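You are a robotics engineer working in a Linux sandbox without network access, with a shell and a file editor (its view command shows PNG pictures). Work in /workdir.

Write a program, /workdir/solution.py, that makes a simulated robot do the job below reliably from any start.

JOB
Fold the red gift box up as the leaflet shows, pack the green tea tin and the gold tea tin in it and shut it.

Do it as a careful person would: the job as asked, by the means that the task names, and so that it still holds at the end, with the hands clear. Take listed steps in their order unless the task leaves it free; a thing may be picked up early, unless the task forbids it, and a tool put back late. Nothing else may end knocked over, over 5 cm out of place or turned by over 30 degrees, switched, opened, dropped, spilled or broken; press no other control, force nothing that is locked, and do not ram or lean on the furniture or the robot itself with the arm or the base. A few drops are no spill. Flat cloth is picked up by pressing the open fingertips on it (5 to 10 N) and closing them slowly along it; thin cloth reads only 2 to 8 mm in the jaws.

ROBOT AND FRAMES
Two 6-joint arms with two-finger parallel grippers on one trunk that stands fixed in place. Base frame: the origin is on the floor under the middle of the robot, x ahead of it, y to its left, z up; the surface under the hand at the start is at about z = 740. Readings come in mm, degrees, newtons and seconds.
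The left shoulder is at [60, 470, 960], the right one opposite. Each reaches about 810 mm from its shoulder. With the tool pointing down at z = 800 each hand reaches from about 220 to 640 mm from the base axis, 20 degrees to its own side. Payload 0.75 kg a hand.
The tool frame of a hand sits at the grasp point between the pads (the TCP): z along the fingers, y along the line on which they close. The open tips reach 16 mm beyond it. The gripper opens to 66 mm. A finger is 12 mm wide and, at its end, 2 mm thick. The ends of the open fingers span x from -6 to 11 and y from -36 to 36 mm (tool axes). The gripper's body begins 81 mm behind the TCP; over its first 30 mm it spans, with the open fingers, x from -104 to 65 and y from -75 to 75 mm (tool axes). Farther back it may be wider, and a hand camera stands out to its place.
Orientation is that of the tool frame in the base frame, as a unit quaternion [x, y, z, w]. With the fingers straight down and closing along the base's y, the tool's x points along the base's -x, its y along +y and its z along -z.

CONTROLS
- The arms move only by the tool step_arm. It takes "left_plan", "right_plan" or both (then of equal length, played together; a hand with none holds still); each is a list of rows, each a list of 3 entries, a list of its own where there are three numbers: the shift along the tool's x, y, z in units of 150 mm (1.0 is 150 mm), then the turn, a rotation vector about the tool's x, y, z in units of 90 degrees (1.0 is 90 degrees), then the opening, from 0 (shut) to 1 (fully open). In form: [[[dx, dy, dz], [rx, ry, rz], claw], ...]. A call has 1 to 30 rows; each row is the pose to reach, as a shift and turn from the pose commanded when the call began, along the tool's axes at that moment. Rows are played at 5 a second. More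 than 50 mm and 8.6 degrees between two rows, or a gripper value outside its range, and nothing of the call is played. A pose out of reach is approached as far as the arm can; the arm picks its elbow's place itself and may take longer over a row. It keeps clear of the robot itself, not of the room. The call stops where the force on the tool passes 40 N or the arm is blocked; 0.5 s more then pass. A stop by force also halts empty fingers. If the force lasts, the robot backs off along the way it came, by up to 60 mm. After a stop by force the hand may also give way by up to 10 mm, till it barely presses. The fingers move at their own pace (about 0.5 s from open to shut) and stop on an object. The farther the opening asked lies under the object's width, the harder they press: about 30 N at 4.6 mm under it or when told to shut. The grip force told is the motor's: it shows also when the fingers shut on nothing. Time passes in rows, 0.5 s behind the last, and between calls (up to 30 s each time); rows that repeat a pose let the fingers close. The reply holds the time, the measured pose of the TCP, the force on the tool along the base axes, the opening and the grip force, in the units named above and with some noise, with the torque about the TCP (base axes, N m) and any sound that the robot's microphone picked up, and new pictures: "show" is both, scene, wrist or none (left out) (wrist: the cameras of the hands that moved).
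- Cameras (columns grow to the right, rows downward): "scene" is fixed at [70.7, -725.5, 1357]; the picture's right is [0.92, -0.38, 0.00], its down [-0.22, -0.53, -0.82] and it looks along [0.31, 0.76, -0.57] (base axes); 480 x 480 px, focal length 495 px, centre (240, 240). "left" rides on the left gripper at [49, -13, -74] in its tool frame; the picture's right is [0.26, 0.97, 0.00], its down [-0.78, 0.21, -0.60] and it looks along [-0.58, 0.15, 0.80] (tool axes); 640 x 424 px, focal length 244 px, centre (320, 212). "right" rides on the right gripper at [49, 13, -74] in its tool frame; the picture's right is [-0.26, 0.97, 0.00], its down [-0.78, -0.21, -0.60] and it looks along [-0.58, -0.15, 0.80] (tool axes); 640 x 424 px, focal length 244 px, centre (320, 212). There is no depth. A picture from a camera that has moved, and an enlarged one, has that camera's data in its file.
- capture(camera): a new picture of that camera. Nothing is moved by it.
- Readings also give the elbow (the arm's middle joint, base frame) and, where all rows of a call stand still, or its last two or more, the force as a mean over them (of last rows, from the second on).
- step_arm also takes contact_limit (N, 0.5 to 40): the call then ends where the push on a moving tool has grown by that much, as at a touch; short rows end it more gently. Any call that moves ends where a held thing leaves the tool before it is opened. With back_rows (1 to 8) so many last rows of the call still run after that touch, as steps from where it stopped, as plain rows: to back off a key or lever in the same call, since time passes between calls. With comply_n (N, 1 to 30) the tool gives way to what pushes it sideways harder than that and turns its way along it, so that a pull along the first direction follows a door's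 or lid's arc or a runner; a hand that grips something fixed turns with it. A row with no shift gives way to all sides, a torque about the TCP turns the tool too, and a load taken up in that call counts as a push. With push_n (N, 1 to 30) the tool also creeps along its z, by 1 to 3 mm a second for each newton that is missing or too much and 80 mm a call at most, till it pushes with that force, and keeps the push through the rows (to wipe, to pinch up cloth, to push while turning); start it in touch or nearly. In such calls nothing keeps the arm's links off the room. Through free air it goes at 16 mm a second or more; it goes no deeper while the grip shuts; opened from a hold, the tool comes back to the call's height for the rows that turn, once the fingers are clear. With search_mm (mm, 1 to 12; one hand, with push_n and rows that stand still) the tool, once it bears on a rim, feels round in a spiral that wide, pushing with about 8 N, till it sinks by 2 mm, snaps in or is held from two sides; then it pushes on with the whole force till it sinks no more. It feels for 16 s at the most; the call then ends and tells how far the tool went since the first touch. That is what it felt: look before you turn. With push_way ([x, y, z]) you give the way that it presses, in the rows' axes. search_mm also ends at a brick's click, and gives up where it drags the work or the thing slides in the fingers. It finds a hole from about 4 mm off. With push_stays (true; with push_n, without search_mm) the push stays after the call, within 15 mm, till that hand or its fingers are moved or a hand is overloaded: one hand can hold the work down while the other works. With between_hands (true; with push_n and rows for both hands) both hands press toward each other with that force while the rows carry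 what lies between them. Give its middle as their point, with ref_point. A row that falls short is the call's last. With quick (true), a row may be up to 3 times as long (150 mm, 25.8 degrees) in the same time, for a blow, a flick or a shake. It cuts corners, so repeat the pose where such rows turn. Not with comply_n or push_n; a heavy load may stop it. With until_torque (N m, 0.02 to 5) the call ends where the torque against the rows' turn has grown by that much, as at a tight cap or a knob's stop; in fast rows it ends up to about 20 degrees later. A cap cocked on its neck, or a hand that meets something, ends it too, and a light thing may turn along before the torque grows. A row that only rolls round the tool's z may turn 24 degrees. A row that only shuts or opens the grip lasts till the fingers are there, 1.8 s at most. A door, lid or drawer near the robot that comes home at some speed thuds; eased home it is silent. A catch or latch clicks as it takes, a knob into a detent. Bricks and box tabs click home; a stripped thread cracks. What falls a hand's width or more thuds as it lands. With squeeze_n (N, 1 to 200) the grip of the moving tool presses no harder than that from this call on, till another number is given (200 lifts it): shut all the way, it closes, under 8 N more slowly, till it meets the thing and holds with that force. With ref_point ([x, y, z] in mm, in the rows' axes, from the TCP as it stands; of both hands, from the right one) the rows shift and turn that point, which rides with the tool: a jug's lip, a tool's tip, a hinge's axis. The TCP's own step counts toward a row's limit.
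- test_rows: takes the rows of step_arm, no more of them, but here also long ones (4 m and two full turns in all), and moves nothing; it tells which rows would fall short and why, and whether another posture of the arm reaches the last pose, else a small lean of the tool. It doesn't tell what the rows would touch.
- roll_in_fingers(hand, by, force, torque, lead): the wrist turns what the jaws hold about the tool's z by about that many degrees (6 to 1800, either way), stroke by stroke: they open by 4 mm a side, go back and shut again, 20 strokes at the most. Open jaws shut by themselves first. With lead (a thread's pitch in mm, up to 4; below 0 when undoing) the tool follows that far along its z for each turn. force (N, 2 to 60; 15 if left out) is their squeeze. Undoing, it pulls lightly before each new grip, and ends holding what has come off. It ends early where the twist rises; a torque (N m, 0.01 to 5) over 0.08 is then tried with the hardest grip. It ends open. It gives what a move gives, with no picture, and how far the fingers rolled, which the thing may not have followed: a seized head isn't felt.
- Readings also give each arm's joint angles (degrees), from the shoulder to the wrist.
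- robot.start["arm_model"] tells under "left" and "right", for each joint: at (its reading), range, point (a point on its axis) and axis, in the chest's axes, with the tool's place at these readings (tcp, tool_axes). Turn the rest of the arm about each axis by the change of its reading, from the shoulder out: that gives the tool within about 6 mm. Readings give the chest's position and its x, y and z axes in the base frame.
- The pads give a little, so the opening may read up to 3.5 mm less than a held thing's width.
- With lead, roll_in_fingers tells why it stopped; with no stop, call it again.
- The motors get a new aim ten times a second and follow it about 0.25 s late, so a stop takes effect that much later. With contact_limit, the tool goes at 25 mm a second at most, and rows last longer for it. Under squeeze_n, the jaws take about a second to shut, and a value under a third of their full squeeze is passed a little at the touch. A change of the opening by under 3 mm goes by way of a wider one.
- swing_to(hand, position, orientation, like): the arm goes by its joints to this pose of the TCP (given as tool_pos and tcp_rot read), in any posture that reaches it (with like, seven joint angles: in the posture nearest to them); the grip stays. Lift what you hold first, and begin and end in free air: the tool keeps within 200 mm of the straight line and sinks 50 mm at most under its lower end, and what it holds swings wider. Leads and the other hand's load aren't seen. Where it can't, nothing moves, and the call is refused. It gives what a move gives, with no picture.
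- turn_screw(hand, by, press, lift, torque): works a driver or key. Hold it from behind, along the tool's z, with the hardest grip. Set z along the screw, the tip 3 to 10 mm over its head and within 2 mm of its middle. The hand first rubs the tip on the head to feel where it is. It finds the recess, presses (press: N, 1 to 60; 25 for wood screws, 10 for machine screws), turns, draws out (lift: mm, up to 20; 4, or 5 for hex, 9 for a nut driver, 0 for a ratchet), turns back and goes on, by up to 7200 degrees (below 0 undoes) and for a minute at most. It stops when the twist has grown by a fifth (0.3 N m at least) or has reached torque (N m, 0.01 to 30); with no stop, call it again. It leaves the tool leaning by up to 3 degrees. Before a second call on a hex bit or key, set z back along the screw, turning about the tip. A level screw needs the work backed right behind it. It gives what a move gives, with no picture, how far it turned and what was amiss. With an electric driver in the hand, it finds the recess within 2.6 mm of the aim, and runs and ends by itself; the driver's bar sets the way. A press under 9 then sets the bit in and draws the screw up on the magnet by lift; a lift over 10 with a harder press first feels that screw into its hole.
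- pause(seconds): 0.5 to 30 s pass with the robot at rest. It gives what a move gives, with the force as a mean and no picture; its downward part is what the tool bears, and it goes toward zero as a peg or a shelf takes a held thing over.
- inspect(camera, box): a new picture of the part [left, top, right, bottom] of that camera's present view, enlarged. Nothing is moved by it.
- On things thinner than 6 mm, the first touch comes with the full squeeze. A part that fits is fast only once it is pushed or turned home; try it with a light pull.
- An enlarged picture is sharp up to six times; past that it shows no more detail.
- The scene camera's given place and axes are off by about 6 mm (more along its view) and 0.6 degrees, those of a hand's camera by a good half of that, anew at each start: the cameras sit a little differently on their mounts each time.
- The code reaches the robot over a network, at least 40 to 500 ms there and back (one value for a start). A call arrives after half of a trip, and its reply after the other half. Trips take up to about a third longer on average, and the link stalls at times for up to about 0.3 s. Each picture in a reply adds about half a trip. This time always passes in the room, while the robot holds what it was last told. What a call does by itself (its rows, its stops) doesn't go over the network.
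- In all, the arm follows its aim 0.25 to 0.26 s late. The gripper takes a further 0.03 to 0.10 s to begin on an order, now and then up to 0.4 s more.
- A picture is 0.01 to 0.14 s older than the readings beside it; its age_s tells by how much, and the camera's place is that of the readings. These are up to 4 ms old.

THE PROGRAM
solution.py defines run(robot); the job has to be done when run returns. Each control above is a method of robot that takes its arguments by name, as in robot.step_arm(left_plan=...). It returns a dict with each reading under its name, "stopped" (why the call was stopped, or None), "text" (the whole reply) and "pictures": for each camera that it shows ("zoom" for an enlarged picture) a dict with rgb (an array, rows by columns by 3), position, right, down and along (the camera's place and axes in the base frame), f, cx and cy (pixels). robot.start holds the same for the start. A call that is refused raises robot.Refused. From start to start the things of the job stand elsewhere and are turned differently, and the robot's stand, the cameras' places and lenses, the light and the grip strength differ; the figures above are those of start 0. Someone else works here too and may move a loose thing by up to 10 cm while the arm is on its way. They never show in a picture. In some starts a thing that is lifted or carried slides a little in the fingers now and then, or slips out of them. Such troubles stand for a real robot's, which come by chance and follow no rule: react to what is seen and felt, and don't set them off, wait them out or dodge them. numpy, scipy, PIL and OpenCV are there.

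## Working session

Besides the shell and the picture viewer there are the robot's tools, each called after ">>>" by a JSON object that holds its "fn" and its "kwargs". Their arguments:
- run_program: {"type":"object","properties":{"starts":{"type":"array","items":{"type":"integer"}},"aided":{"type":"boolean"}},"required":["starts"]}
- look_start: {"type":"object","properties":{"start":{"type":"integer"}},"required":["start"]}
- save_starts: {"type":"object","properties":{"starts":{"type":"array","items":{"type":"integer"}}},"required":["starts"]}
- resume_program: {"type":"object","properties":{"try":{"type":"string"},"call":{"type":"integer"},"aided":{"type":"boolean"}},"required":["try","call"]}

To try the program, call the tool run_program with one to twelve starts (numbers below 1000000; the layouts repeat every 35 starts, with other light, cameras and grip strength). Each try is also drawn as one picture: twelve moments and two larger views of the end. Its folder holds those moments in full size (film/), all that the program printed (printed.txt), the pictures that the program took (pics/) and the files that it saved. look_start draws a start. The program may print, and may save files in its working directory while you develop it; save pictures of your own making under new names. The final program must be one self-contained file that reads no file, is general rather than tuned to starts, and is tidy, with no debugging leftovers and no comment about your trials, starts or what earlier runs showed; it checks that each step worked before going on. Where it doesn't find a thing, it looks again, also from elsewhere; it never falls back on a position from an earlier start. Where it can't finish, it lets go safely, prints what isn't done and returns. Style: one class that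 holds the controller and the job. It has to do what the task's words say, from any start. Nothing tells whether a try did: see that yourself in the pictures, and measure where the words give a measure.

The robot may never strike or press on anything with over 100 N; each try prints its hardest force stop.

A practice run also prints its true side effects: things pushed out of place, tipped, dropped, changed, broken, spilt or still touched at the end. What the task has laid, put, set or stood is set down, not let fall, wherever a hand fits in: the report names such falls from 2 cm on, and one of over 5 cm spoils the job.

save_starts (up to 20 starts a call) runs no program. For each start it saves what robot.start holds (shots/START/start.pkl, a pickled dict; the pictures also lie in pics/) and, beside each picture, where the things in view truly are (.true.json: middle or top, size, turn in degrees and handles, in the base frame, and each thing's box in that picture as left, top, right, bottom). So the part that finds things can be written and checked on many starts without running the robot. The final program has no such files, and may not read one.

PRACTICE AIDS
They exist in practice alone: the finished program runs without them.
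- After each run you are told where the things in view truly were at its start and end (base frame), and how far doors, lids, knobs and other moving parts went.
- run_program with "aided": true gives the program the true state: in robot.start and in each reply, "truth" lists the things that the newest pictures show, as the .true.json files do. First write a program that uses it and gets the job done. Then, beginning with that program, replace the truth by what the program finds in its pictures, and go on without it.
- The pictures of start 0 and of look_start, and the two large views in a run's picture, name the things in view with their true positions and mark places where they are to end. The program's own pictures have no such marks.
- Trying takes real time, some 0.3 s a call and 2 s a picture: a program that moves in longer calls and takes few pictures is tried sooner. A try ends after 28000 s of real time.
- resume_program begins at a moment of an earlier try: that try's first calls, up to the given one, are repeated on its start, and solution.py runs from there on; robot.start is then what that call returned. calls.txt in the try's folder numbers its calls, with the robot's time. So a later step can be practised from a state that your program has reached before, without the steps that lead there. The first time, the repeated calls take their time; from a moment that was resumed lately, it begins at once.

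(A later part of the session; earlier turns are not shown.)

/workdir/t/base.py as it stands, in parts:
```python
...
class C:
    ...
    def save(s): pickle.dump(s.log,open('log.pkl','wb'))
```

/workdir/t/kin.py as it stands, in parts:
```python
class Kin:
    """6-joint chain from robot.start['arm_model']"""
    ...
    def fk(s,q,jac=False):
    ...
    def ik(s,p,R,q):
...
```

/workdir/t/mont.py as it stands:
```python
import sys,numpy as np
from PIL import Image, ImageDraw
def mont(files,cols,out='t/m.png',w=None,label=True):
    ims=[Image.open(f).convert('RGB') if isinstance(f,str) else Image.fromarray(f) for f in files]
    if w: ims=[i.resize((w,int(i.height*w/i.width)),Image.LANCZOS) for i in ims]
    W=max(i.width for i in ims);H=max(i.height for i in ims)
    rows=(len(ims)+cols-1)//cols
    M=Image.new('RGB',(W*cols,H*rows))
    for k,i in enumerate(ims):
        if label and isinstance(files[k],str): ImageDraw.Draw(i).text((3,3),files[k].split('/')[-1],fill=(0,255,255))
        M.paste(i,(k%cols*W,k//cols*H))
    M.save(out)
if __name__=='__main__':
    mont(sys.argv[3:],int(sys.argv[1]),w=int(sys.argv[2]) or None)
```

>>> {"fn": "run_program", "kwargs": {"starts": [4]}}

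```text
start 4: the program ran to its end; ended at 287 s after 230 calls; force stops 0; side effects: none; picture: runs/006_start4/film.png
truly, at the start (base frame, mm): red gift box middle [423.0, 35.0, 741.0], turned 180.0 degrees; green tea tin middle [471.0, 379.0, 750.0], turned 92.0 degrees; red gift box inside top [423.0, 33.0, 743.0], turned 180.0 degrees; gold tea tin middle [509.0, -359.0, 750.0], turned -59.0 degrees; red gift box right back ear middle [310.0, -73.0, 741.0], turned to 0.0 degrees (shut 90.0, open 0.0); red gift box wall top middle [423.0, 173.0, 741.0], turned to -0.0 degrees (shut 90.0, open 0.0); red gift box inner wall middle [424.0, 202.0, 741.0], turned to -0.0 degrees (shut 90.0, open 0.0); red gift box right lid wing middle [320.0, -180.0, 741.0], turned to 0.0 degrees (shut 90.0, open 0.0); red gift box front wall middle [423.0, 143.0, 741.0], turned to -0.0 degrees (shut 90.0, open 0.0); red gift box right front ear middle [310.0, 142.0, 741.0], turned to -0.0 degrees (shut 90.0, open 0.0); red gift box back wall middle [423.0, -74.0, 741.0], turned to -0.0 degrees (shut 90.0, open 0.0); red gift box lid middle [423.0, -177.0, 741.0], turned to 0.0 degrees (shut 90.0, open 0.0); red gift box right side middle [310.0, 35.0, 741.0], turned to -0.0 degrees (shut 90.0, open 0.0); red gift box left front ear middle [536.0, 142.0, 741.0], turned to -0.0 degrees (shut 90.0, open 0.0); red gift box lid flap middle [422.0, -275.0, 741.0], turned to 0.0 degrees (shut 90.0, open 0.0); red gift box left lid wing middle [525.0, -180.0, 741.0], turned to 0.0 degrees (shut 90.0, open 0.0)
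truly, at the end (base frame, mm): red gift box middle [423.0, 35.0, 741.0], turned 180.0 degrees; green tea tin middle [471.0, 379.0, 750.0], turned 92.0 degrees; red gift box inside top [423.0, 33.0, 743.0], turned 180.0 degrees; gold tea tin middle [509.0, -359.0, 750.0], turned -59.0 degrees; red gift box front wall middle [423.0, 143.0, 741.0], turned to -0.0 degrees (shut 90.0, open 0.0); red gift box wall top middle [423.0, 173.0, 741.0], turned to -0.0 degrees (shut 90.0, open 0.0); red gift box left front ear middle [536.0, 142.0, 741.0], turned to -0.0 degrees (shut 90.0, open 0.0); red gift box inner wall middle [424.0, 202.0, 741.0], turned to -0.0 degrees (shut 90.0, open 0.0); red gift box left side middle [536.0, 34.0, 741.0], turned to -0.0 degrees (shut 90.0, open 0.0); red gift box back wall middle [423.0, -74.0, 741.0], turned to -0.0 degrees (shut 90.0, open 0.0); red gift box right front ear middle [310.0, 142.0, 741.0], turned to -0.0 degrees (shut 90.0, open 0.0); red gift box right side middle [310.0, 35.0, 741.0], turned to -0.0 degrees (shut 90.0, open 0.0); red gift box lid middle [423.0, -177.0, 741.0], turned to 0.0 degrees (shut 90.0, open 0.0); red gift box left back ear middle [536.0, -73.0, 741.0], turned to 0.0 degrees (shut 90.0, open 0.0); red gift box right back ear middle [310.0, -73.0, 741.0], turned to 0.0 degrees (shut 90.0, open 0.0); red gift box left lid wing middle [525.0, -180.0, 741.0], turned to 0.0 degrees (shut 90.0, open 0.0)
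truly, parts that move: red gift box right back ear turns from 90 (shut) to 0 (open) degrees: 0 at the start, 0 to 0 on the way, 0 at the end; red gift box wall top turns from 90 (shut) to 0 (open) degrees: -0 at the start, -0 to -0 on the way, -0 at the end; red gift box inner wall turns from 90 (shut) to 0 (open) degrees: -0 at the start, -0 to -0 on the way, -0 at the end; red gift box right lid wing turns from 90 (shut) to 0 (open) degrees: 0 at the start, 0 to 0 on the way, 0 at the end; red gift box front wall turns from 90 (shut) to 0 (open) degrees: -0 at the start, -0 to -0 on the way, -0 at the end; red gift box right front ear turns from 90 (shut) to 0 (open) degrees: -0 at the start, -0 to -0 on the way, -0 at the end; red gift box back wall turns from 90 (shut) to 0 (open) degrees: -0 at the start, -0 to -0 on the way, -0 at the end; red gift box lid turns from 90 (shut) to 0 (open) degrees: 0 at the start, 0 to 0 on the way, 0 at the end
{'left': array([43.4, 36.8, 79.9, -0. , 63.4, -1.7]), 'right': array([43.3, 36.8, 79.9, -0. , 63.3, -1.7])}
{'left': array([ 67.6,  20.5, 115.9, -45.1,  40.7,  56.7]), 'right': array([ 67.6,  20.5, 115.9, -45.1,  40.7,  56.8])}
{'left': array([ 34.2,  71.3,   9.2,  -0. ,  99.5, -10.9]), 'right': array([ 34.2,  71.4,   9. ,  -0. ,  99.6, -10.8])}
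{'left': array([ 18. ,  28.4, 113.8,  74.1,  49.3, -39.7]), 'right': array([ 18. ,  28.4, 113.9,  74.1,  49.2, -39.7])}
{'left': array([ 42. ,  19.4, 105.2,   7.2,  15.6, -24.3]), 'right': array([ 42. ,  19.3, 105.2,   7.1,  15.6, -24.2])}
```

```bash
cd /workdir; cat > t/plot.py <<'E'
import numpy as np,cv2
def plot(panels,cols,out='t/m.png',W=400,Hh=260):
    ims=[]
    for title,series in panels:
        im=np.full((Hh,W,3),255,'u1')
        X=np.concatenate([np.asarray(s[0],float) for s in series]);Y=np.concatenate([np.asarray(s[1],float) for s in series])
        x0,x1,y0,y1=X.min(),X.max()+1e-9,Y.min(),Y.max()+1e-9
        f=lambda x,y:(int(35+(x-x0)/(x1-x0)*(W-45)),int(Hh-20-(y-y0)/(y1-y0)*(Hh-40)))
        for k in range(5):
            y=y0+(y1-y0)*k/4;x=x0+(x1-x0)*k/4
            cv2.line(im,f(x0,y),f(x1,y),(225,)*3);cv2.putText(im,'%.3g'%y,(0,f(x0,y)[1]),0,.35,(0,0,0));cv2.putText(im,'%.3g'%x,(f(x,y0)[0]-12,Hh-5),0,.35,(0,0,0))
        cs=[(0,0,220),(0,150,0),(220,0,0),(0,160,200),(160,0,160),(0,0,0),(120,120,120)]
        for k,s in enumerate(series):
            pts=[f(x,y) for x,y in zip(s[0],s[1])]
            for p in pts: cv2.circle(im,p,2,cs[k%7],-1)
            if len(s)>2: cv2.polylines(im,[np.array(pts)],False,cs[k%7])
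        cv2.putText(im,title,(40,12),0,.45,(0,0,0));ims.append(im)
    while len(ims)%cols: ims.append(np.full_like(ims[0],255))
    cv2.imwrite(out,np.vstack([np.hstack(ims[i:i+cols]) for i in range(0,len(ims),cols)]))
E
cat > t/a.py <<'E'
exec(open('t/base.py').read());exec(open('t/kin.py').read());exec(open('t/plot.py').read())
np.set_printoptions(precision=2)
st=pickle.load(open('shots/4/start.pkl','rb'))
D=pickle.load(open('runs/006_start4/D.pkl','rb'));pan=[]
for h in H:
    K=Kin(st['arm_model'][h],np.array(st['chest position']),st['chest axes'])
    qc=np.array([d[h][0] for d in D]);qm=np.array([np.array(d[h][4])[[0,1,3,4,5,6]] for d in D])
    dq=np.diff(qm,axis=0,prepend=qm[:1])
    for j in range(6):
        pan.append((f'{h} j{j} qc-qm vs dqm',[(dq[k*45+1:k*45+45,j],(qc-qm)[k*45+1:k*45+45,j]) for k in range(5)]))
print(np.diff([d['left'][5] for d in D])[:20],[d['left'][1] for d in D][1:21])
plot(pan,3)
E
python3 t/a.py
```

```text
[0.9 1.  0.8 1.6 1.  1.6 1.6 1.1 1.6 0.8 1.  1.6 1.  0.7 1.  1.1 1.2 1.  1.1 1.6] [1, 2, 1, 5, 2, 5, 5, 3, 5, 1, 2, 5, 2, 1, 2, 2, 3, 2, 2, 5]
```

View /workdir/t/m.png

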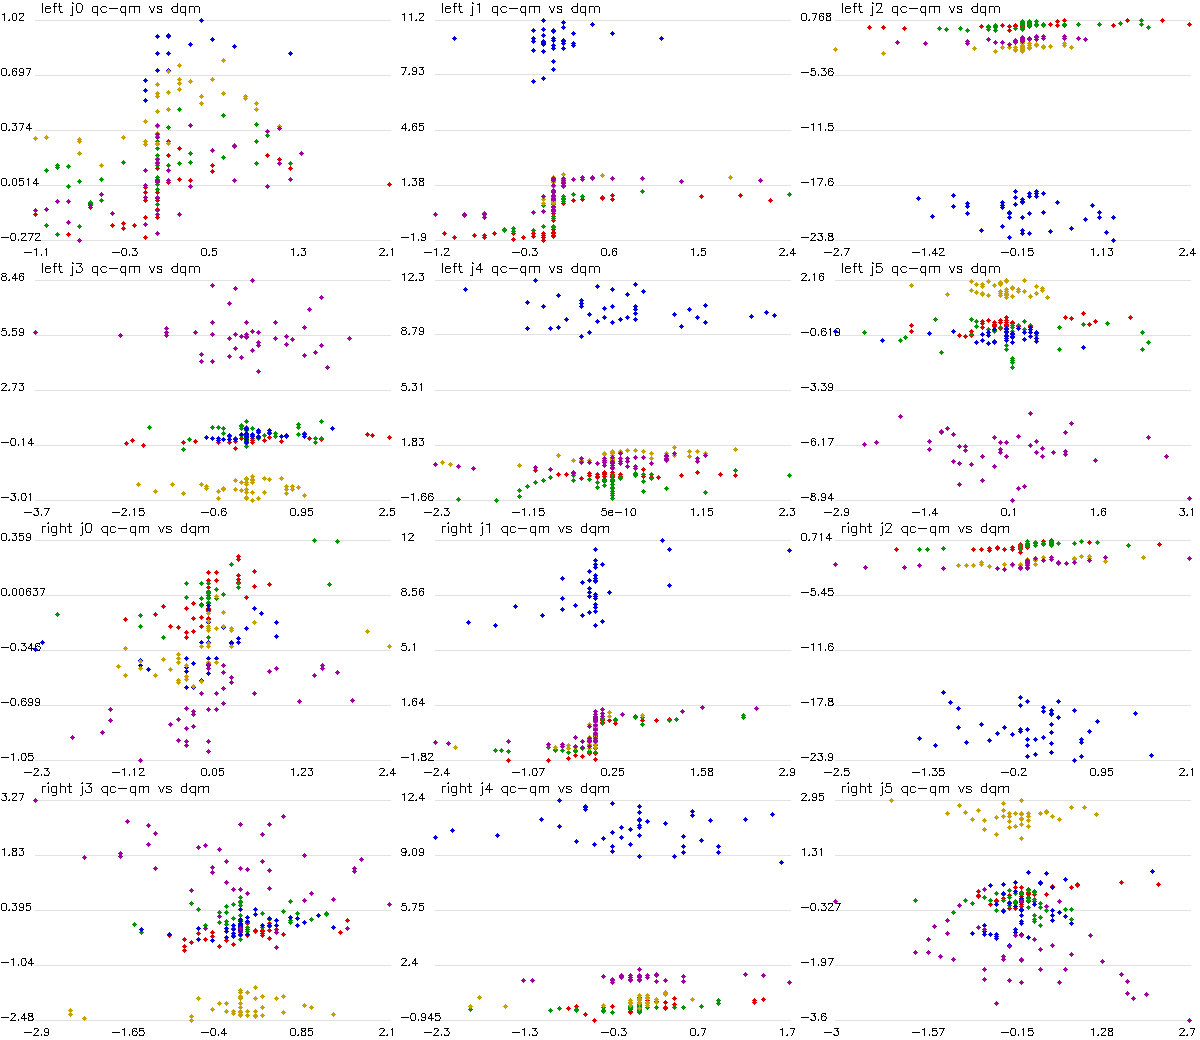

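```bash
cd /workdir; cat > t/a.py <<'E'
exec(open('t/base.py').read());exec(open('t/kin.py').read());exec(open('t/plot.py').read())
np.set_printoptions(precision=2)
st=pickle.load(open('shots/4/start.pkl','rb'))
D=pickle.load(open('runs/006_start4/D.pkl','rb'));pan=[]
L=pickle.load(open('runs/006_start4/log.pkl','rb'))
seen=0
for i,(r,_) in enumerate(L):
    t=[l for l in r['text'].split('\n') if not l.startswith(('left','right','chest','clock'))]
    if t and seen<3: print(i,t);seen+=1
for h in H:
    K=Kin(st['arm_model'][h],np.array(st['chest position']),st['chest axes'])
    qc=np.array([d[h][0] for d in D]);qm=np.array([np.array(d[h][4])[[0,1,3,4,5,6]] for d in D])
    dq=np.diff(qm,axis=0,prepend=qm[:1])
    for j in range(6):
        for k in range(2):
            e=(qc-qm)[k*45+1:k*45+45,j];d=dq[k*45+1:k*45+45,j]
            print(h,j,k,'up %.2f+-%.2f  down %.2f+-%.2f'%(e[d>.25].mean(),e[d>.25].std(),e[d<-.25].mean(),e[d<-.25].std()),end=' | ')
        print()
    print('elbow min',qm[:,2].min())
E
python3 t/a.py 2>/dev/null
```

```text
left 0 0 up 0.14+-0.06  down -0.15+-0.06 | left 0 1 up 0.28+-0.10  down 0.02+-0.14 | 
left 1 0 up 0.61+-0.10  down -1.65+-0.13 | left 1 1 up 0.82+-0.13  down -1.30+-0.08 | 
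left 2 0 up 0.42+-0.26  down -0.05+-0.12 | left 2 1 up 0.27+-0.18  down -0.12+-0.18 | 
left 3 0 up 0.24+-0.13  down 0.02+-0.12 | left 3 1 up 0.48+-0.32  down 0.54+-0.38 | 
left 4 0 up -0.07+-0.15  down -0.05+-0.14 | left 4 1 up -0.35+-0.45  down -0.78+-0.54 | 
left 5 0 up 0.13+-0.21  down -0.31+-0.28 | left 5 1 up -0.61+-0.51  down -0.43+-0.50 | 
elbow min 26.7
right 0 0 up 0.12+-0.08  down -0.16+-0.07 | right 0 1 up 0.19+-0.13  down -0.11+-0.12 | 
right 1 0 up 0.69+-0.14  down -1.73+-0.12 | right 1 1 up 0.74+-0.16  down -1.23+-0.07 | 
right 2 0 up 0.45+-0.20  down -0.30+-0.10 | right 2 1 up 0.33+-0.16  down -0.28+-0.07 | 
right 3 0 up -0.14+-0.13  down -0.40+-0.14 | right 3 1 up 0.22+-0.16  down 0.18+-0.24 | 
right 4 0 up 0.10+-0.20  down -0.40+-0.32 | right 4 1 up 0.02+-0.20  down -0.34+-0.09 | 
right 5 0 up 0.37+-0.11  down -0.01+-0.16 | right 5 1 up -0.43+-0.20  down -0.08+-0.16 | 
elbow min 26.1
```

```bash
cd /workdir; cat > t/a.py <<'E'
import pickle,json,numpy as np,cv2
from PIL import Image
L=pickle.load(open('runs/006_start4/log.pkl','rb'))
print(set(l[:150] for r,_ in L[92:96] for l in r['text'].split('\n') if len(l)>75))
def rect(s,cam,sc=.3):
    d=pickle.load(open(f'shots/{s}/start.pkl','rb'));p=d['pictures'][cam]
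    y,x=np.meshgrid(np.arange(600,-600,-1/sc),np.arange(950,100,-1/sc))
    P=np.stack([x,y,740+0*x],-1)-p['position']
    z=P@p['along'];im=cv2.remap(p['rgb'],(p['cx']+p['f']*(P@p['right'])/z).astype('f4'),(p['cy']+p['f']*(P@p['down'])/z).astype('f4'),cv2.INTER_LINEAR)
    for X in range(200,950,100):
        for Y in range(-500,600,100): cv2.circle(im,(int((600-Y)*sc),int((950-X)*sc)),2 if (X,Y)==(400,0) else 0,(0,255,255),-1)
    cv2.putText(im,str(s),(3,15),0,.5,(255,255,0));return im
S=[0,1,2,3,4,5,6,7,8,10,11,15,16,21,22,24,27,29,32,33]
Image.fromarray(np.vstack([np.hstack([rect(s,'scene') for s in S[i:i+5]]) for i in range(0,20,5)])).save('t/m.png')
E
python3 t/a.py
```

```text
{'right hand out of reach, approached as far as the arm can: row 10 (row 10: joint 2 at its end (1 is at the shoulder); short by 6.0 mm and 1.0 degrees)'}
```

View /workdir/t/m.png

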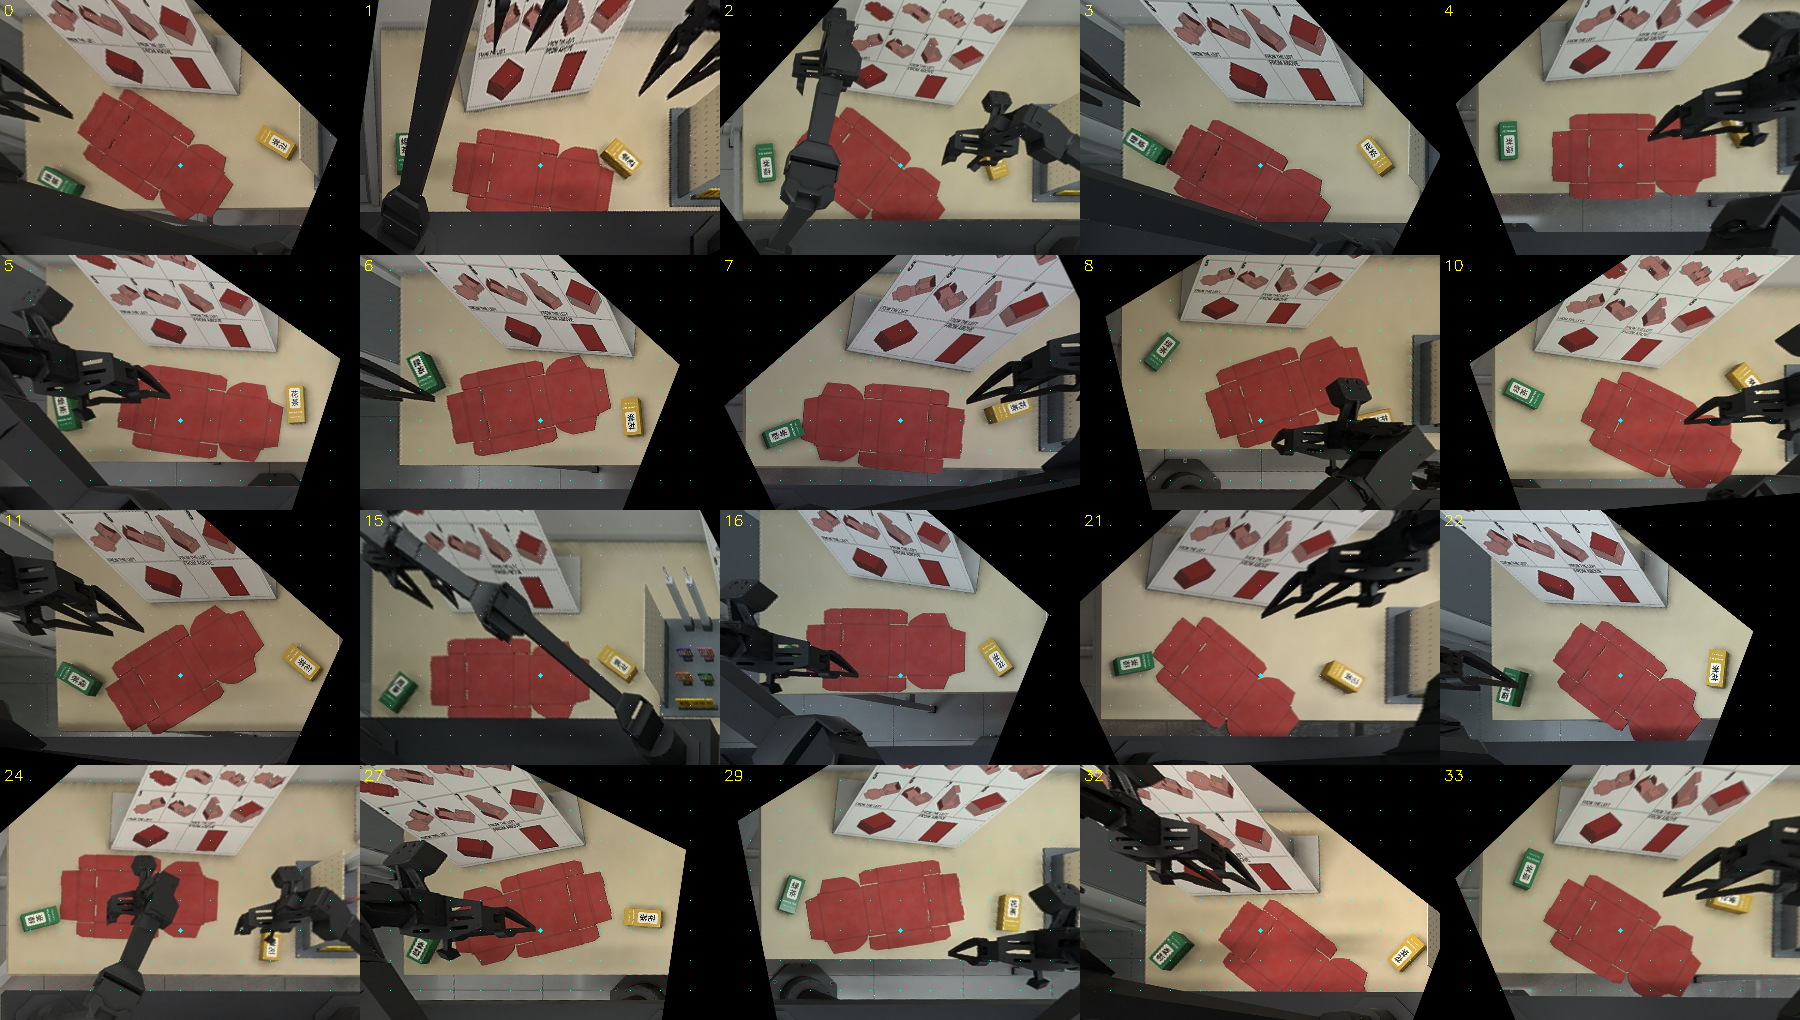

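```bash
cd /workdir
cat > t/base.py <<'E'
import numpy as np, pickle, cv2
from scipy.spatial.transform import Rotation as Rot
np.set_printoptions(precision=1,suppress=True,linewidth=200)
H=('left','right');SG={'left':1,'right':-1}
def rotv(v): return Rot.from_rotvec(v).as_matrix()
def logr(R): return Rot.from_matrix(R).as_rotvec()
def rz(d): return rotv([0,0,np.radians(d)])
def ori(az,tilt=0,roll=0):
    """fingers leaning by tilt toward azimuth az; roll 0: camera underneath; roll 90: camera on the right of az (seen from above)"""
    return rz(az)@rotv([0,-np.radians(tilt),0])@np.diag([-1.,1,-1])@rz(-roll)
E
cat > t/ctl.py <<'E'
KP=np.array([1.5,4.2,4.0,.25,.7,.2])  # Nm/deg
class Arm:
    def __init__(s,st,h):
        s.h=h;s.K=Kin(st['arm_model'][h],np.array(st['chest position']),st['chest axes']);s.read(st)
        s.q=s.qm.copy();s.s=np.zeros(6);s.cmd=(s.pm.copy(),s.Rm.copy());s.des=(s.pm.copy(),s.Rm.copy());s.g=min(1,s.w/65.7);s.F=np.zeros(3)
    def read(s,r):
        h=s.h;s.pm=np.array(r[h+'_tool_pos'],float);s.Rm=Rot.from_quat(r[h+'_tcp_rot']).as_matrix();s.qm=np.array(r[h+'_joint angles'])[[0,1,3,4,5,6]];s.w=r[h+'_grip_width'];s.f=np.array(r[h+'_contact_force'])
    def comp(s,p,R,F):
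        q=s.K.ik(p,R,s.q);s.s=np.clip(s.s+(q-s.q)/.12,-1,1);s.q=q
        _,_,J,pt=s.K.fk(q,True);rw=np.linalg.norm((pt[4]-pt[1])[:2])
        up=np.array([.14,.7,.4,0,.05,0]);dn=np.array([-.14,-.1-.0032*rw,-.2,0,-.2,0])
        e=(up+dn)/2+(up-dn)/2*s.s+(J[:3].T@F)*(.18/np.pi)/KP
        return s.K.fk(q+e)
class C:
    def __init__(s,robot):
        s.r=robot;s.last=robot.start;s.log=[];s.A={h:Arm(robot.start,h) for h in H}
    def tip(s,h): a=s.A[h];return a.pm+16*a.Rm[:,2]
    def go(s,left=None,right=None,v=30,w=7,n=1,hold=0,**kw):
        """targets: dict(p= tip point, R=, g=, F=, ref= tool point)"""
        T={h:t for h,t in zip(H,(left,right)) if t is not None};G={}
        for h,t in T.items():
            a=s.A[h];ref=np.array(t.get('ref',(0,0,16)),float);R=t.get('R',a.des[1]);p0=a.des[0]+a.des[1]@ref
            p=np.array(t.get('p',p0),float)+t.get('d',0);rv=logr(a.des[1].T@R)
            G[h]=(p0,p,rv,ref,t.get('g',a.g),np.array(t.get('F',a.F),float))
            n=max(n,int(np.ceil(np.linalg.norm(p-p0)/v)),int(np.ceil(np.degrees(np.linalg.norm(rv))/w)))
        P={}
        for h,(p0,p,rv,ref,g,F) in G.items():
            a=s.A[h];P[h]=[]
            for k in list(range(1,n+1))+[n]*hold:
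                R=a.des[1]@rotv(rv*k/n);P[h].append((p0+(p-p0)*k/n-R@ref,R,g,a.F+(F-a.F)*k/n))
        return s.play(P,**kw)
    def play(s,P,**kw):
        Q={}
        for h in P:
            a=s.A[h];Q[h]=[(*a.comp(p,R,F),g) for p,R,g,F in P[h]];a.des=P[h][-1][:2];a.g=P[h][-1][2];a.F=P[h][-1][3]
        n=len(next(iter(Q.values())));out={h:[] for h in Q};prev={h:s.A[h].cmd for h in Q}
        for i in range(n):
            m=max(int(np.ceil(max(np.linalg.norm(Q[h][i][0]-prev[h][0])/48,np.degrees(np.linalg.norm(logr(prev[h][1].T@Q[h][i][1])))/8.4,1e-3))) for h in Q)
            for h in Q:
                (p0,R0),(p,R,g)=prev[h],Q[h][i]
                out[h]+=[(p0+(p-p0)*k/m,R0@rotv(logr(R0.T@R)*k/m),g) for k in range(1,m+1)];prev[h]=(p,R)
        n=len(next(iter(out.values())))
        for i in range(0,n,30):
            k=dict(kw)
            if i+30<n: k.pop('show',None)
            for h in out:
                p0,R0=s.A[h].cmd;k[h+'_plan']=[[(R0.T@(p-p0)/150).tolist(),(logr(R0.T@R)/(np.pi/2)).tolist(),float(g)] for p,R,g in out[h][i:i+30]]
            r=s.r.step_arm(**k)
            for h in out: s.A[h].cmd=out[h][i:i+30][-1][:2]
            s.note(r)
            for l in r['text'].split('\n'):
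                if ':' not in l or not l.startswith(('left_','right_','chest','clock','left joints','right joints','truth')): print('  >',l[:200])
            if r['stopped']:
                for h in out: a=s.A[h];a.cmd=a.des=(a.pm,a.Rm);a.q=a.qm.copy();a.F=np.zeros(3)
                break
        return r
    def note(s,r):
        s.last={**s.last,**r}
        for a in s.A.values(): a.read(s.last)
        s.log.append((dict(s.last,pictures=r.get('pictures',{})),{h:(a.cmd,a.des,a.s.copy()) for h,a in s.A.items()}))
    def snap(s,cam):
        r=s.r.capture(camera=cam);s.note(r);return r
    def show(s,h,tag=''):
        a=s.A[h];print(len(s.log),tag,h[0],'tip',s.tip(h),'err',s.tip(h)-a.des[0]-16*a.des[1][:,2],'rot',np.degrees(logr(a.Rm@a.des[1].T)),'F',a.f,'w',a.w)
    def truth(s,r=None):
        return {x['name'].replace('red gift box ',''):x for x in (r or s.last).get('truth') or []}
    def angles(s,r=None):
        T=s.truth(r);b=T.get('red gift box',{})
        print('   T',b.get('centre'),b.get('yaw'),b.get('tilt'),{''.join(w[0] for w in k.split()):round(v['now']) for k,v in T.items() if 'now' in v and abs(v['now'])>.6})
    def save(s): pickle.dump((s.r.start,s.log),open('log.pkl','wb'))
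E
cat > t/e3.py <<'E'
def run(robot):
    c=C(robot);T=c.truth(robot.start);b=np.array(T['red gift box']['centre']);yc=np.clip(b[1]-60,-30,30)
    for (x,y,z,az,tilt,roll) in [(380,170,950,-45,0,0),(330,150,880,-45,15,0),(360,160,900,-45,0,60),(400,160,900,-45,10,-45),(400,160,850,-60,30,-90),(440,140,820,-80,50,-90),(400,130,820,-50,45,-45),(420,130,830,-45,30,0),(450,130,830,-45,30,50),(480,140,830,-70,35,90),(330,140,830,-20,35,90),(330,140,860,-20,10,40),(420,160,950,-45,15,0)]:
        r=c.go(left=dict(p=[x,y+yc,z],R=ori(az,tilt,roll),g=1),right=dict(p=[x,-y+yc,z],R=ori(-az,tilt,-roll),g=1),show='wrist')
        c.show('left');c.show('right')
    c.save()
E
cat t/base.py t/kin.py t/ctl.py t/e3.py > solution.py
```

```text
(no output)
```

>>> {"fn": "run_program", "kwargs": {"starts": [4,5], "aided": true}}

```text
start 4: the program ran to its end; ended at 30 s after 13 calls; force stops 0; side effects: none; picture: runs/007_start4/film.png
truly, at the start (base frame, mm): red gift box middle [423.0, 35.0, 741.0], turned 180.0 degrees; green tea tin middle [471.0, 379.0, 750.0], turned 92.0 degrees; red gift box inside top [423.0, 33.0, 743.0], turned 180.0 degrees; gold tea tin middle [509.0, -359.0, 750.0], turned -59.0 degrees; red gift box right back ear middle [310.0, -73.0, 741.0], turned to 0.0 degrees (shut 90.0, open 0.0); red gift box wall top middle [423.0, 173.0, 741.0], turned to -0.0 degrees (shut 90.0, open 0.0); red gift box inner wall middle [424.0, 202.0, 741.0], turned to -0.0 degrees (shut 90.0, open 0.0); red gift box right lid wing middle [320.0, -180.0, 741.0], turned to 0.0 degrees (shut 90.0, open 0.0); red gift box front wall middle [423.0, 143.0, 741.0], turned to -0.0 degrees (shut 90.0, open 0.0); red gift box right front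 ear middle [310.0, 142.0, 741.0], turned to -0.0 degrees (shut 90.0, open 0.0); red gift box back wall middle [423.0, -74.0, 741.0], turned to -0.0 degrees (shut 90.0, open 0.0); red gift box lid middle [423.0, -177.0, 741.0], turned to 0.0 degrees (shut 90.0, open 0.0); red gift box right side middle [310.0, 35.0, 741.0], turned to -0.0 degrees (shut 90.0, open 0.0); red gift box left front ear middle [536.0, 142.0, 741.0], turned to -0.0 degrees (shut 90.0, open 0.0); red gift box lid flap middle [422.0, -275.0, 741.0], turned to 0.0 degrees (shut 90.0, open 0.0); red gift box left lid wing middle [525.0, -180.0, 741.0], turned to 0.0 degrees (shut 90.0, open 0.0)
truly, at the end (base frame, mm): red gift box middle [423.0, 35.0, 741.0], turned 180.0 degrees; green tea tin middle [471.0, 379.0, 750.0], turned 92.0 degrees; red gift box inside top [423.0, 33.0, 743.0], turned 180.0 degrees; gold tea tin middle [509.0, -359.0, 750.0], turned -59.0 degrees; red gift box front wall middle [423.0, 143.0, 741.0], turned to -0.0 degrees (shut 90.0, open 0.0); red gift box lid middle [423.0, -177.0, 741.0], turned to 0.0 degrees (shut 90.0, open 0.0); red gift box wall top middle [423.0, 173.0, 741.0], turned to -0.0 degrees (shut 90.0, open 0.0); red gift box inner wall middle [424.0, 202.0, 741.0], turned to -0.0 degrees (shut 90.0, open 0.0); red gift box right front ear middle [310.0, 142.0, 741.0], turned to -0.0 degrees (shut 90.0, open 0.0); red gift box right lid wing middle [320.0, -180.0, 741.0], turned to 0.0 degrees (shut 90.0, open 0.0); red gift box back wall middle [423.0, -74.0, 741.0], turned to -0.0 degrees (shut 90.0, open 0.0); red gift box right side middle [310.0, 35.0, 741.0], turned to -0.0 degrees (shut 90.0, open 0.0); red gift box lid flap middle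 [422.0, -275.0, 741.0], turned to 0.0 degrees (shut 90.0, open 0.0); red gift box left lid wing middle [525.0, -180.0, 741.0], turned to 0.0 degrees (shut 90.0, open 0.0); red gift box right back ear middle [310.0, -73.0, 741.0], turned to 0.0 degrees (shut 90.0, open 0.0); red gift box left front ear middle [536.0, 142.0, 741.0], turned to -0.0 degrees (shut 90.0, open 0.0)
truly, parts that move: red gift box right back ear turns from 90 (shut) to 0 (open) degrees: 0 at the start, 0 to 0 on the way, 0 at the end; red gift box wall top turns from 90 (shut) to 0 (open) degrees: -0 at the start, -0 to -0 on the way, -0 at the end; red gift box inner wall turns from 90 (shut) to 0 (open) degrees: -0 at the start, -0 to -0 on the way, -0 at the end; red gift box right lid wing turns from 90 (shut) to 0 (open) degrees: 0 at the start, 0 to 0 on the way, 0 at the end; red gift box front wall turns from 90 (shut) to 0 (open) degrees: -0 at the start, -0 to -0 on the way, -0 at the end; red gift box right front ear turns from 90 (shut) to 0 (open) degrees: -0 at the start, -0 to -0 on the way, -0 at the end; red gift box back wall turns from 90 (shut) to 0 (open) degrees: -0 at the start, -0 to -0 on the way, -0 at the end; red gift box lid turns from 90 (shut) to 0 (open) degrees: 0 at the start, 0 to 0 on the way, 0 at the end
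2.3] w 66.1
2  r tip [ 328.5 -173.8  881.1] err [-1.5  1.2  1.1] rot [-0.1  0.4  0.1] F [ 8.6  8.  -2.4] w 66.0
3  l tip [360.8 136.  897.8] err [ 0.8  1.  -2.2] rot [ 0.2 -0.3 -0.5] F [-7.9  8.  -1.8] w 66.1
3  r tip [ 359.6 -185.6  899.9] err [-0.4 -0.6 -0.1] rot [ 0.1 -0.2  0.4] F [-8.6 -6.7 -0.2] w 66.0
4  l tip [400.  134.7 900.6] err [-0.  -0.3  0.6] rot [ 0.3 -0.3  0.3] F [ 7.5 -8.3 -0.1] w 66.1
4  r tip [ 399.3 -185.2  901.3] err [-0.7 -0.2  1.3] rot [ 0.1 -0.1 -0.3] F [1.  2.9 2.3] w 66.0
5  l tip [399.1 135.2 850.1] err [-0.9  0.2  0.1] rot [0.2 0.1 0. ] F [ 1.4 -2.3  4.5] w 66.1
5  r tip [ 399.9 -184.6  850.7] err [-0.1  0.4  0.7] rot [0.2 0.  0. ] F [0.  1.  4.7] w 66.0
  > right hand out of reach, approached as far as the arm can: row 2 (row 2: joint 6 at its end (1 is at the shoulder); short by 6.0 mm and 3.0 degrees)
6  l tip [413.9 127.1 836.9] err [-26.1  12.1  16.9] rot [11.9  4.1 11.7] F [-7.1  4.5  2.2] w 66.1
6  r tip [ 410.5 -180.   839.3] err [-29.5 -15.   19.3] rot [-13.4   5.6 -14.4] F [-7.8 -2.7  3.7] w 66.0
7  l tip [379.9 108.9 841.4] err [-20.1   3.9  21.4] rot [11.7  3.4 11.6] F [-2.2  4.4 -0.9] w 66.1
7  r tip [ 374.6 -160.2  841.3] err [-25.4  -5.2  21.3] rot [-14.1   4.8 -13.2] F [-0.5 -3.2 -4. ] w 66.0
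8  l tip [398.  113.6 845. ] err [-22.    8.6  15. ] rot [11.9  4.  11.4] F [-6.7  7.6  1.2] w 66.1
8  r tip [ 394.7 -163.9  849.3] err [-25.3  -8.9  19.3] rot [-13.5   5.  -13.1] F [-6.5 -7.7  0.6] w 66.0
9  l tip [427.3 118.5 843.6] err [-22.7  13.5  13.6] rot [11.7  4.2 11.6] F [-8.1  9.1  1.5] w 66.1
9  r tip [ 422.2 -170.3  846.3] err [-27.8 -15.3  16.3] rot [-13.5   5.3 -13.4] F [-9.1 -7.5  1. ] w 66.0
10  l tip [456.2 133.2 841.7] err [-23.8  18.2  11.7] rot [11.7  4.6 11.6] F [ 3.8 -3.7  2.7] w 66.1
10  r tip [ 450.4 -185.6  848.4] err [-29.6 -20.6  18.4] rot [-13.6   5.4 -13.6] F [-3.  -0.8  4.3] w 66.0
11  l tip [312.  101.7 860.7] err [-18.  -13.3  30.7] rot [10.6  3.4 11.8] F [-2.8 10.5  1.2] w 66.1
11  r tip [ 307.2 -149.4  866.2] err [-22.8  15.6  36.2] rot [-12.6   4.3 -13.3] F [-3.3 -8.4 -0.5] w 66.0
12  l tip [311.9  97.9 880.9] err [-18.1 -17.1  20.9] rot [11.9  3.9 12.1] F [-5.9  9.3  0.6] w 66.1
12  r tip [ 309.8 -142.7  885. ] err [-20.2  22.3  25. ] rot [-13.4   4.9 -13.9] F [-5.7 -9.7 -0.8] w 66.0
13  l tip [403.5 118.4 963. ] err [-16.5 -16.6  13. ] rot [12.3  4.8 12.3] F [-7.   6.9 -3.5] w 66.1
13  r tip [ 402.7 -164.6  966. ] err [-17.3  20.4  16. ] rot [-13.9   5.4 -13.8] F [-6.2 -6.9 -4.9] w 66.0

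start 5: the program ran to its end; ended at 35 s after 13 calls; force stops 0; side effects: none; picture: runs/007_start5/film.png
truly, at the start (base frame, mm): red gift box middle [419.0, -14.0, 741.0], turned 171.0 degrees; green tea tin middle [416.0, 340.0, 750.0], turned -79.0 degrees; red gift box inside top [419.0, -16.0, 743.0], turned 171.0 degrees; gold tea tin middle [440.0, -398.0, 750.0], turned -87.0 degrees; red gift box right front ear middle [323.0, 109.0, 741.0], turned to -0.0 degrees (shut 90.0, open 0.0); red gift box front wall middle [435.0, 93.0, 741.0], turned to -0.0 degrees (shut 90.0, open 0.0); red gift box wall top middle [439.0, 123.0, 741.0], turned to -0.0 degrees (shut 90.0, open 0.0); red gift box right side middle [307.0, 3.0, 741.0], turned to -0.0 degrees (shut 90.0, open 0.0); red gift box inner wall middle [444.0, 152.0, 741.0], turned to -0.0 degrees (shut 90.0, open 0.0); red gift box lid middle [388.0, -223.0, 741.0], turned to 0.0 degrees (shut 90.0, open 0.0); red gift box right lid wing middle [286.0, -211.0, 741.0], turned to 0.0 degrees (shut 90.0, open 0.0); red gift box lid flap middle [373.0, -320.0, 741.0], turned to 0.0 degrees (shut 90.0, open 0.0); red gift box back wall middle [403.0, -121.0, 741.0], turned to -0.0 degrees (shut 90.0, open 0.0); red gift box left lid wing middle [488.0, -242.0, 741.0], turned to 0.0 degrees (shut 90.0, open 0.0); red gift box right back ear middle [291.0, -104.0, 741.0], turned to 0.0 degrees (shut 90.0, open 0.0); red gift box left front ear middle [546.0, 76.0, 741.0], turned to -0.0 degrees (shut 90.0, open 0.0)
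truly, at the end (base frame, mm): red gift box middle [419.0, -14.0, 741.0], turned 171.0 degrees; green tea tin middle [416.0, 340.0, 750.0], turned -79.0 degrees; red gift box inside top [419.0, -16.0, 743.0], turned 171.0 degrees; gold tea tin middle [440.0, -398.0, 750.0], turned -87.0 degrees; red gift box front wall middle [435.0, 93.0, 741.0], turned to -0.0 degrees (shut 90.0, open 0.0); red gift box wall top middle [439.0, 123.0, 741.0], turned to -0.0 degrees (shut 90.0, open 0.0); red gift box inner wall middle [444.0, 152.0, 741.0], turned to -0.0 degrees (shut 90.0, open 0.0); red gift box back wall middle [403.0, -121.0, 741.0], turned to -0.0 degrees (shut 90.0, open 0.0); red gift box lid middle [388.0, -223.0, 741.0], turned to 0.0 degrees (shut 90.0, open 0.0); red gift box right front ear middle [323.0, 109.0, 741.0], turned to -0.0 degrees (shut 90.0, open 0.0); red gift box left lid wing middle [488.0, -242.0, 741.0], turned to 0.0 degrees (shut 90.0, open 0.0); red gift box left back ear middle [515.0, -137.0, 741.0], turned to 0.0 degrees (shut 90.0, open 0.0); red gift box right lid wing middle [286.0, -211.0, 741.0], turned to 0.0 degrees (shut 90.0, open 0.0); red gift box right side middle [307.0, 3.0, 741.0], turned to -0.0 degrees (shut 90.0, open 0.0); red gift box right back ear middle [291.0, -104.0, 741.0], turned to 0.0 degrees (shut 90.0, open 0.0); red gift box left front ear middle [546.0, 76.0, 741.0], turned to -0.0 degrees (shut 90.0, open 0.0)
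truly, parts that move: red gift box right front ear turns from 90 (shut) to 0 (open) degrees: -0 at the start, -0 to -0 on the way, -0 at the end; red gift box front wall turns from 90 (shut) to 0 (open) degrees: -0 at the start, -0 to -0 on the way, -0 at the end; red gift box wall top turns from 90 (shut) to 0 (open) degrees: -0 at the start, -0 to -0 on the way, -0 at the end; red gift box right side turns from 90 (shut) to 0 (open) degrees: -0 at the start, -0 to -0 on the way, -0 at the end; red gift box inner wall turns from 90 (shut) to 0 (open) degrees: -0 at the start, -0 to -0 on the way, -0 at the end; red gift box lid turns from 90 (shut) to 0 (open) degrees: 0 at the start, 0 to 0 on the way, 0 at the end; red gift box right lid wing turns from 90 (shut) to 0 (open) degrees: 0 at the start, 0 to 0 on the way, 0 at the end; red gift box lid flap turns from 90 (shut) to 0 (open) degrees: 0 at the start, 0 to 0 on the way, 0 at the end
.9
2  r tip [ 330.3 -180.7  881.6] err [ 0.3 -0.7  1.6] rot [-0.2  0.4 -0.1] F [ 7.9  7.7 -2.6] w 66.0
3  l tip [359.4 129.8 899.2] err [-0.6 -0.2 -0.8] rot [ 0.4 -0.1 -0.4] F [-7.4  8.2 -1.5] w 65.9
3  r tip [ 359.2 -190.4  899. ] err [-0.8 -0.4 -1. ] rot [-0.2  0.   0.3] F [-8.9 -7.9 -1.6] w 66.0
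4  l tip [398.5 130.1 900.5] err [-1.5  0.1  0.5] rot [0.1 0.1 0.4] F [ 5.3 -6.5 -1.3] w 65.9
4  r tip [ 397.9 -190.7  899. ] err [-2.1 -0.7 -1. ] rot [-0.1  0.3 -0.3] F [0.5 0.8 0.1] w 66.0
5  l tip [399.1 129.9 850.3] err [-0.9 -0.1  0.3] rot [-0.3  0.1 -0.2] F [ 0.8 -1.   4.7] w 65.9
5  r tip [ 399.7 -189.4  851. ] err [-0.3  0.6  1. ] rot [ 0.1 -0.  -0.1] F [2.  1.9 5.3] w 66.0
  > right hand out of reach, approached as far as the arm can: row 2 (row 2: joint 6 at its end (1 is at the shoulder); short by 6.0 mm and 3.0 degrees)
6  l tip [414.3 122.6 837.2] err [-25.7  12.6  17.2] rot [11.4  4.  11.8] F [-4.5  2.4  3.2] w 65.9
6  r tip [ 409.5 -184.7  839.9] err [-30.5 -14.7  19.9] rot [-13.8   5.3 -13.9] F [-8.6 -4.   3. ] w 66.0
7  l tip [379.2 103.3 840.6] err [-20.8   3.3  20.6] rot [11.6  3.6 11.7] F [-1.2  4.7 -2. ] w 65.9
7  r tip [ 373.9 -165.9  839.9] err [-26.1  -5.9  19.9] rot [-14.1   4.7 -13.8] F [-1.9 -3.8 -1.7] w 66.0
8  l tip [396.7 107.8 844.4] err [-23.3   7.8  14.4] rot [11.7  4.2 11.4] F [-8.   7.7  1.7] w 65.9
8  r tip [ 394.7 -168.8  847.3] err [-25.3  -8.8  17.3] rot [-13.7   4.9 -13.1] F [-8.1 -8.4  0.5] w 66.0
9  l tip [425.3 113.6 842.4] err [-24.7  13.6  12.4] rot [11.9  4.6 11.4] F [-8.   7.9  0.9] w 65.9
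9  r tip [ 423.  -176.8  845.2] err [-27.  -16.8  15.2] rot [-14.2   5.3 -13.4] F [-9.2 -7.9  0.5] w 66.0
10  l tip [454.4 127.  842.2] err [-25.6  17.   12.2] rot [11.7  4.8 11.5] F [ 3.  -2.6  2.7] w 65.9
10  r tip [ 451.5 -191.5  847. ] err [-28.5 -21.5  17. ] rot [-13.7   5.3 -13.6] F [-0.5  0.1  2.5] w 66.0
11  l tip [310.1  96.5 863.5] err [-19.9 -13.5  33.5] rot [10.4  3.6 11.6] F [-3.   9.5  1.4] w 65.9
11  r tip [ 307.6 -154.8  864.9] err [-22.4  15.2  34.9] rot [-12.8   4.4 -13.2] F [ -3.9 -10.5   1.3] w 66.0
12  l tip [311.   93.  880.8] err [-19.  -17.   20.8] rot [11.9  4.  12.2] F [-6.2 10.7 -0.4] w 65.9
12  r tip [ 309.2 -149.9  884.6] err [-20.8  20.1  24.6] rot [-13.7   4.8 -13.7] F [ -7.3 -10.4  -0.6] w 66.0
13  l tip [402.7 113.  962. ] err [-17.3 -17.   12. ] rot [12.1  5.  12.1] F [-6.8  7.3 -3.7] w 65.9
13  r tip [ 402.5 -170.4  965.1] err [-17.5  19.6  15.1] rot [-14.2   5.5 -13.8] F [-8.  -5.8 -4. ] w 66.0
```

```bash
cd /workdir; ls runs
```

```text
002_start7
004_start9
005_start4
006_start4
007_start4
007_start5
```

```bash
cd /workdir; P=runs/007_start4/pics; python3 t/mont.py 3 0 $P/002_left.png $P/006_left.png $P/011_left.png  $P/003_right.png $P/005_right.png $P/010_right.png
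```

```text
Traceback (most recent call last):
  File "/workdir/t/mont.py", line 14, in <module>
    mont(sys.argv[3:],int(sys.argv[1]),w=int(sys.argv[2]) or None)
    ~~~~^^^^^^^^^^^^^^^^^^^^^^^^^^^^^^^^^^^^^^^^^^^^^^^^^^^^^^^^^^
  File "/workdir/t/mont.py", line 4, in mont
    ims=[Image.open(f).convert('RGB') if isinstance(f,str) else Image.fromarray(f) for f in files]
         ~~~~~~~~~~^^^
FileNotFoundError: [Errno 2] No such file or directory: 'runs/007_start4/pics/011_left.png'
```

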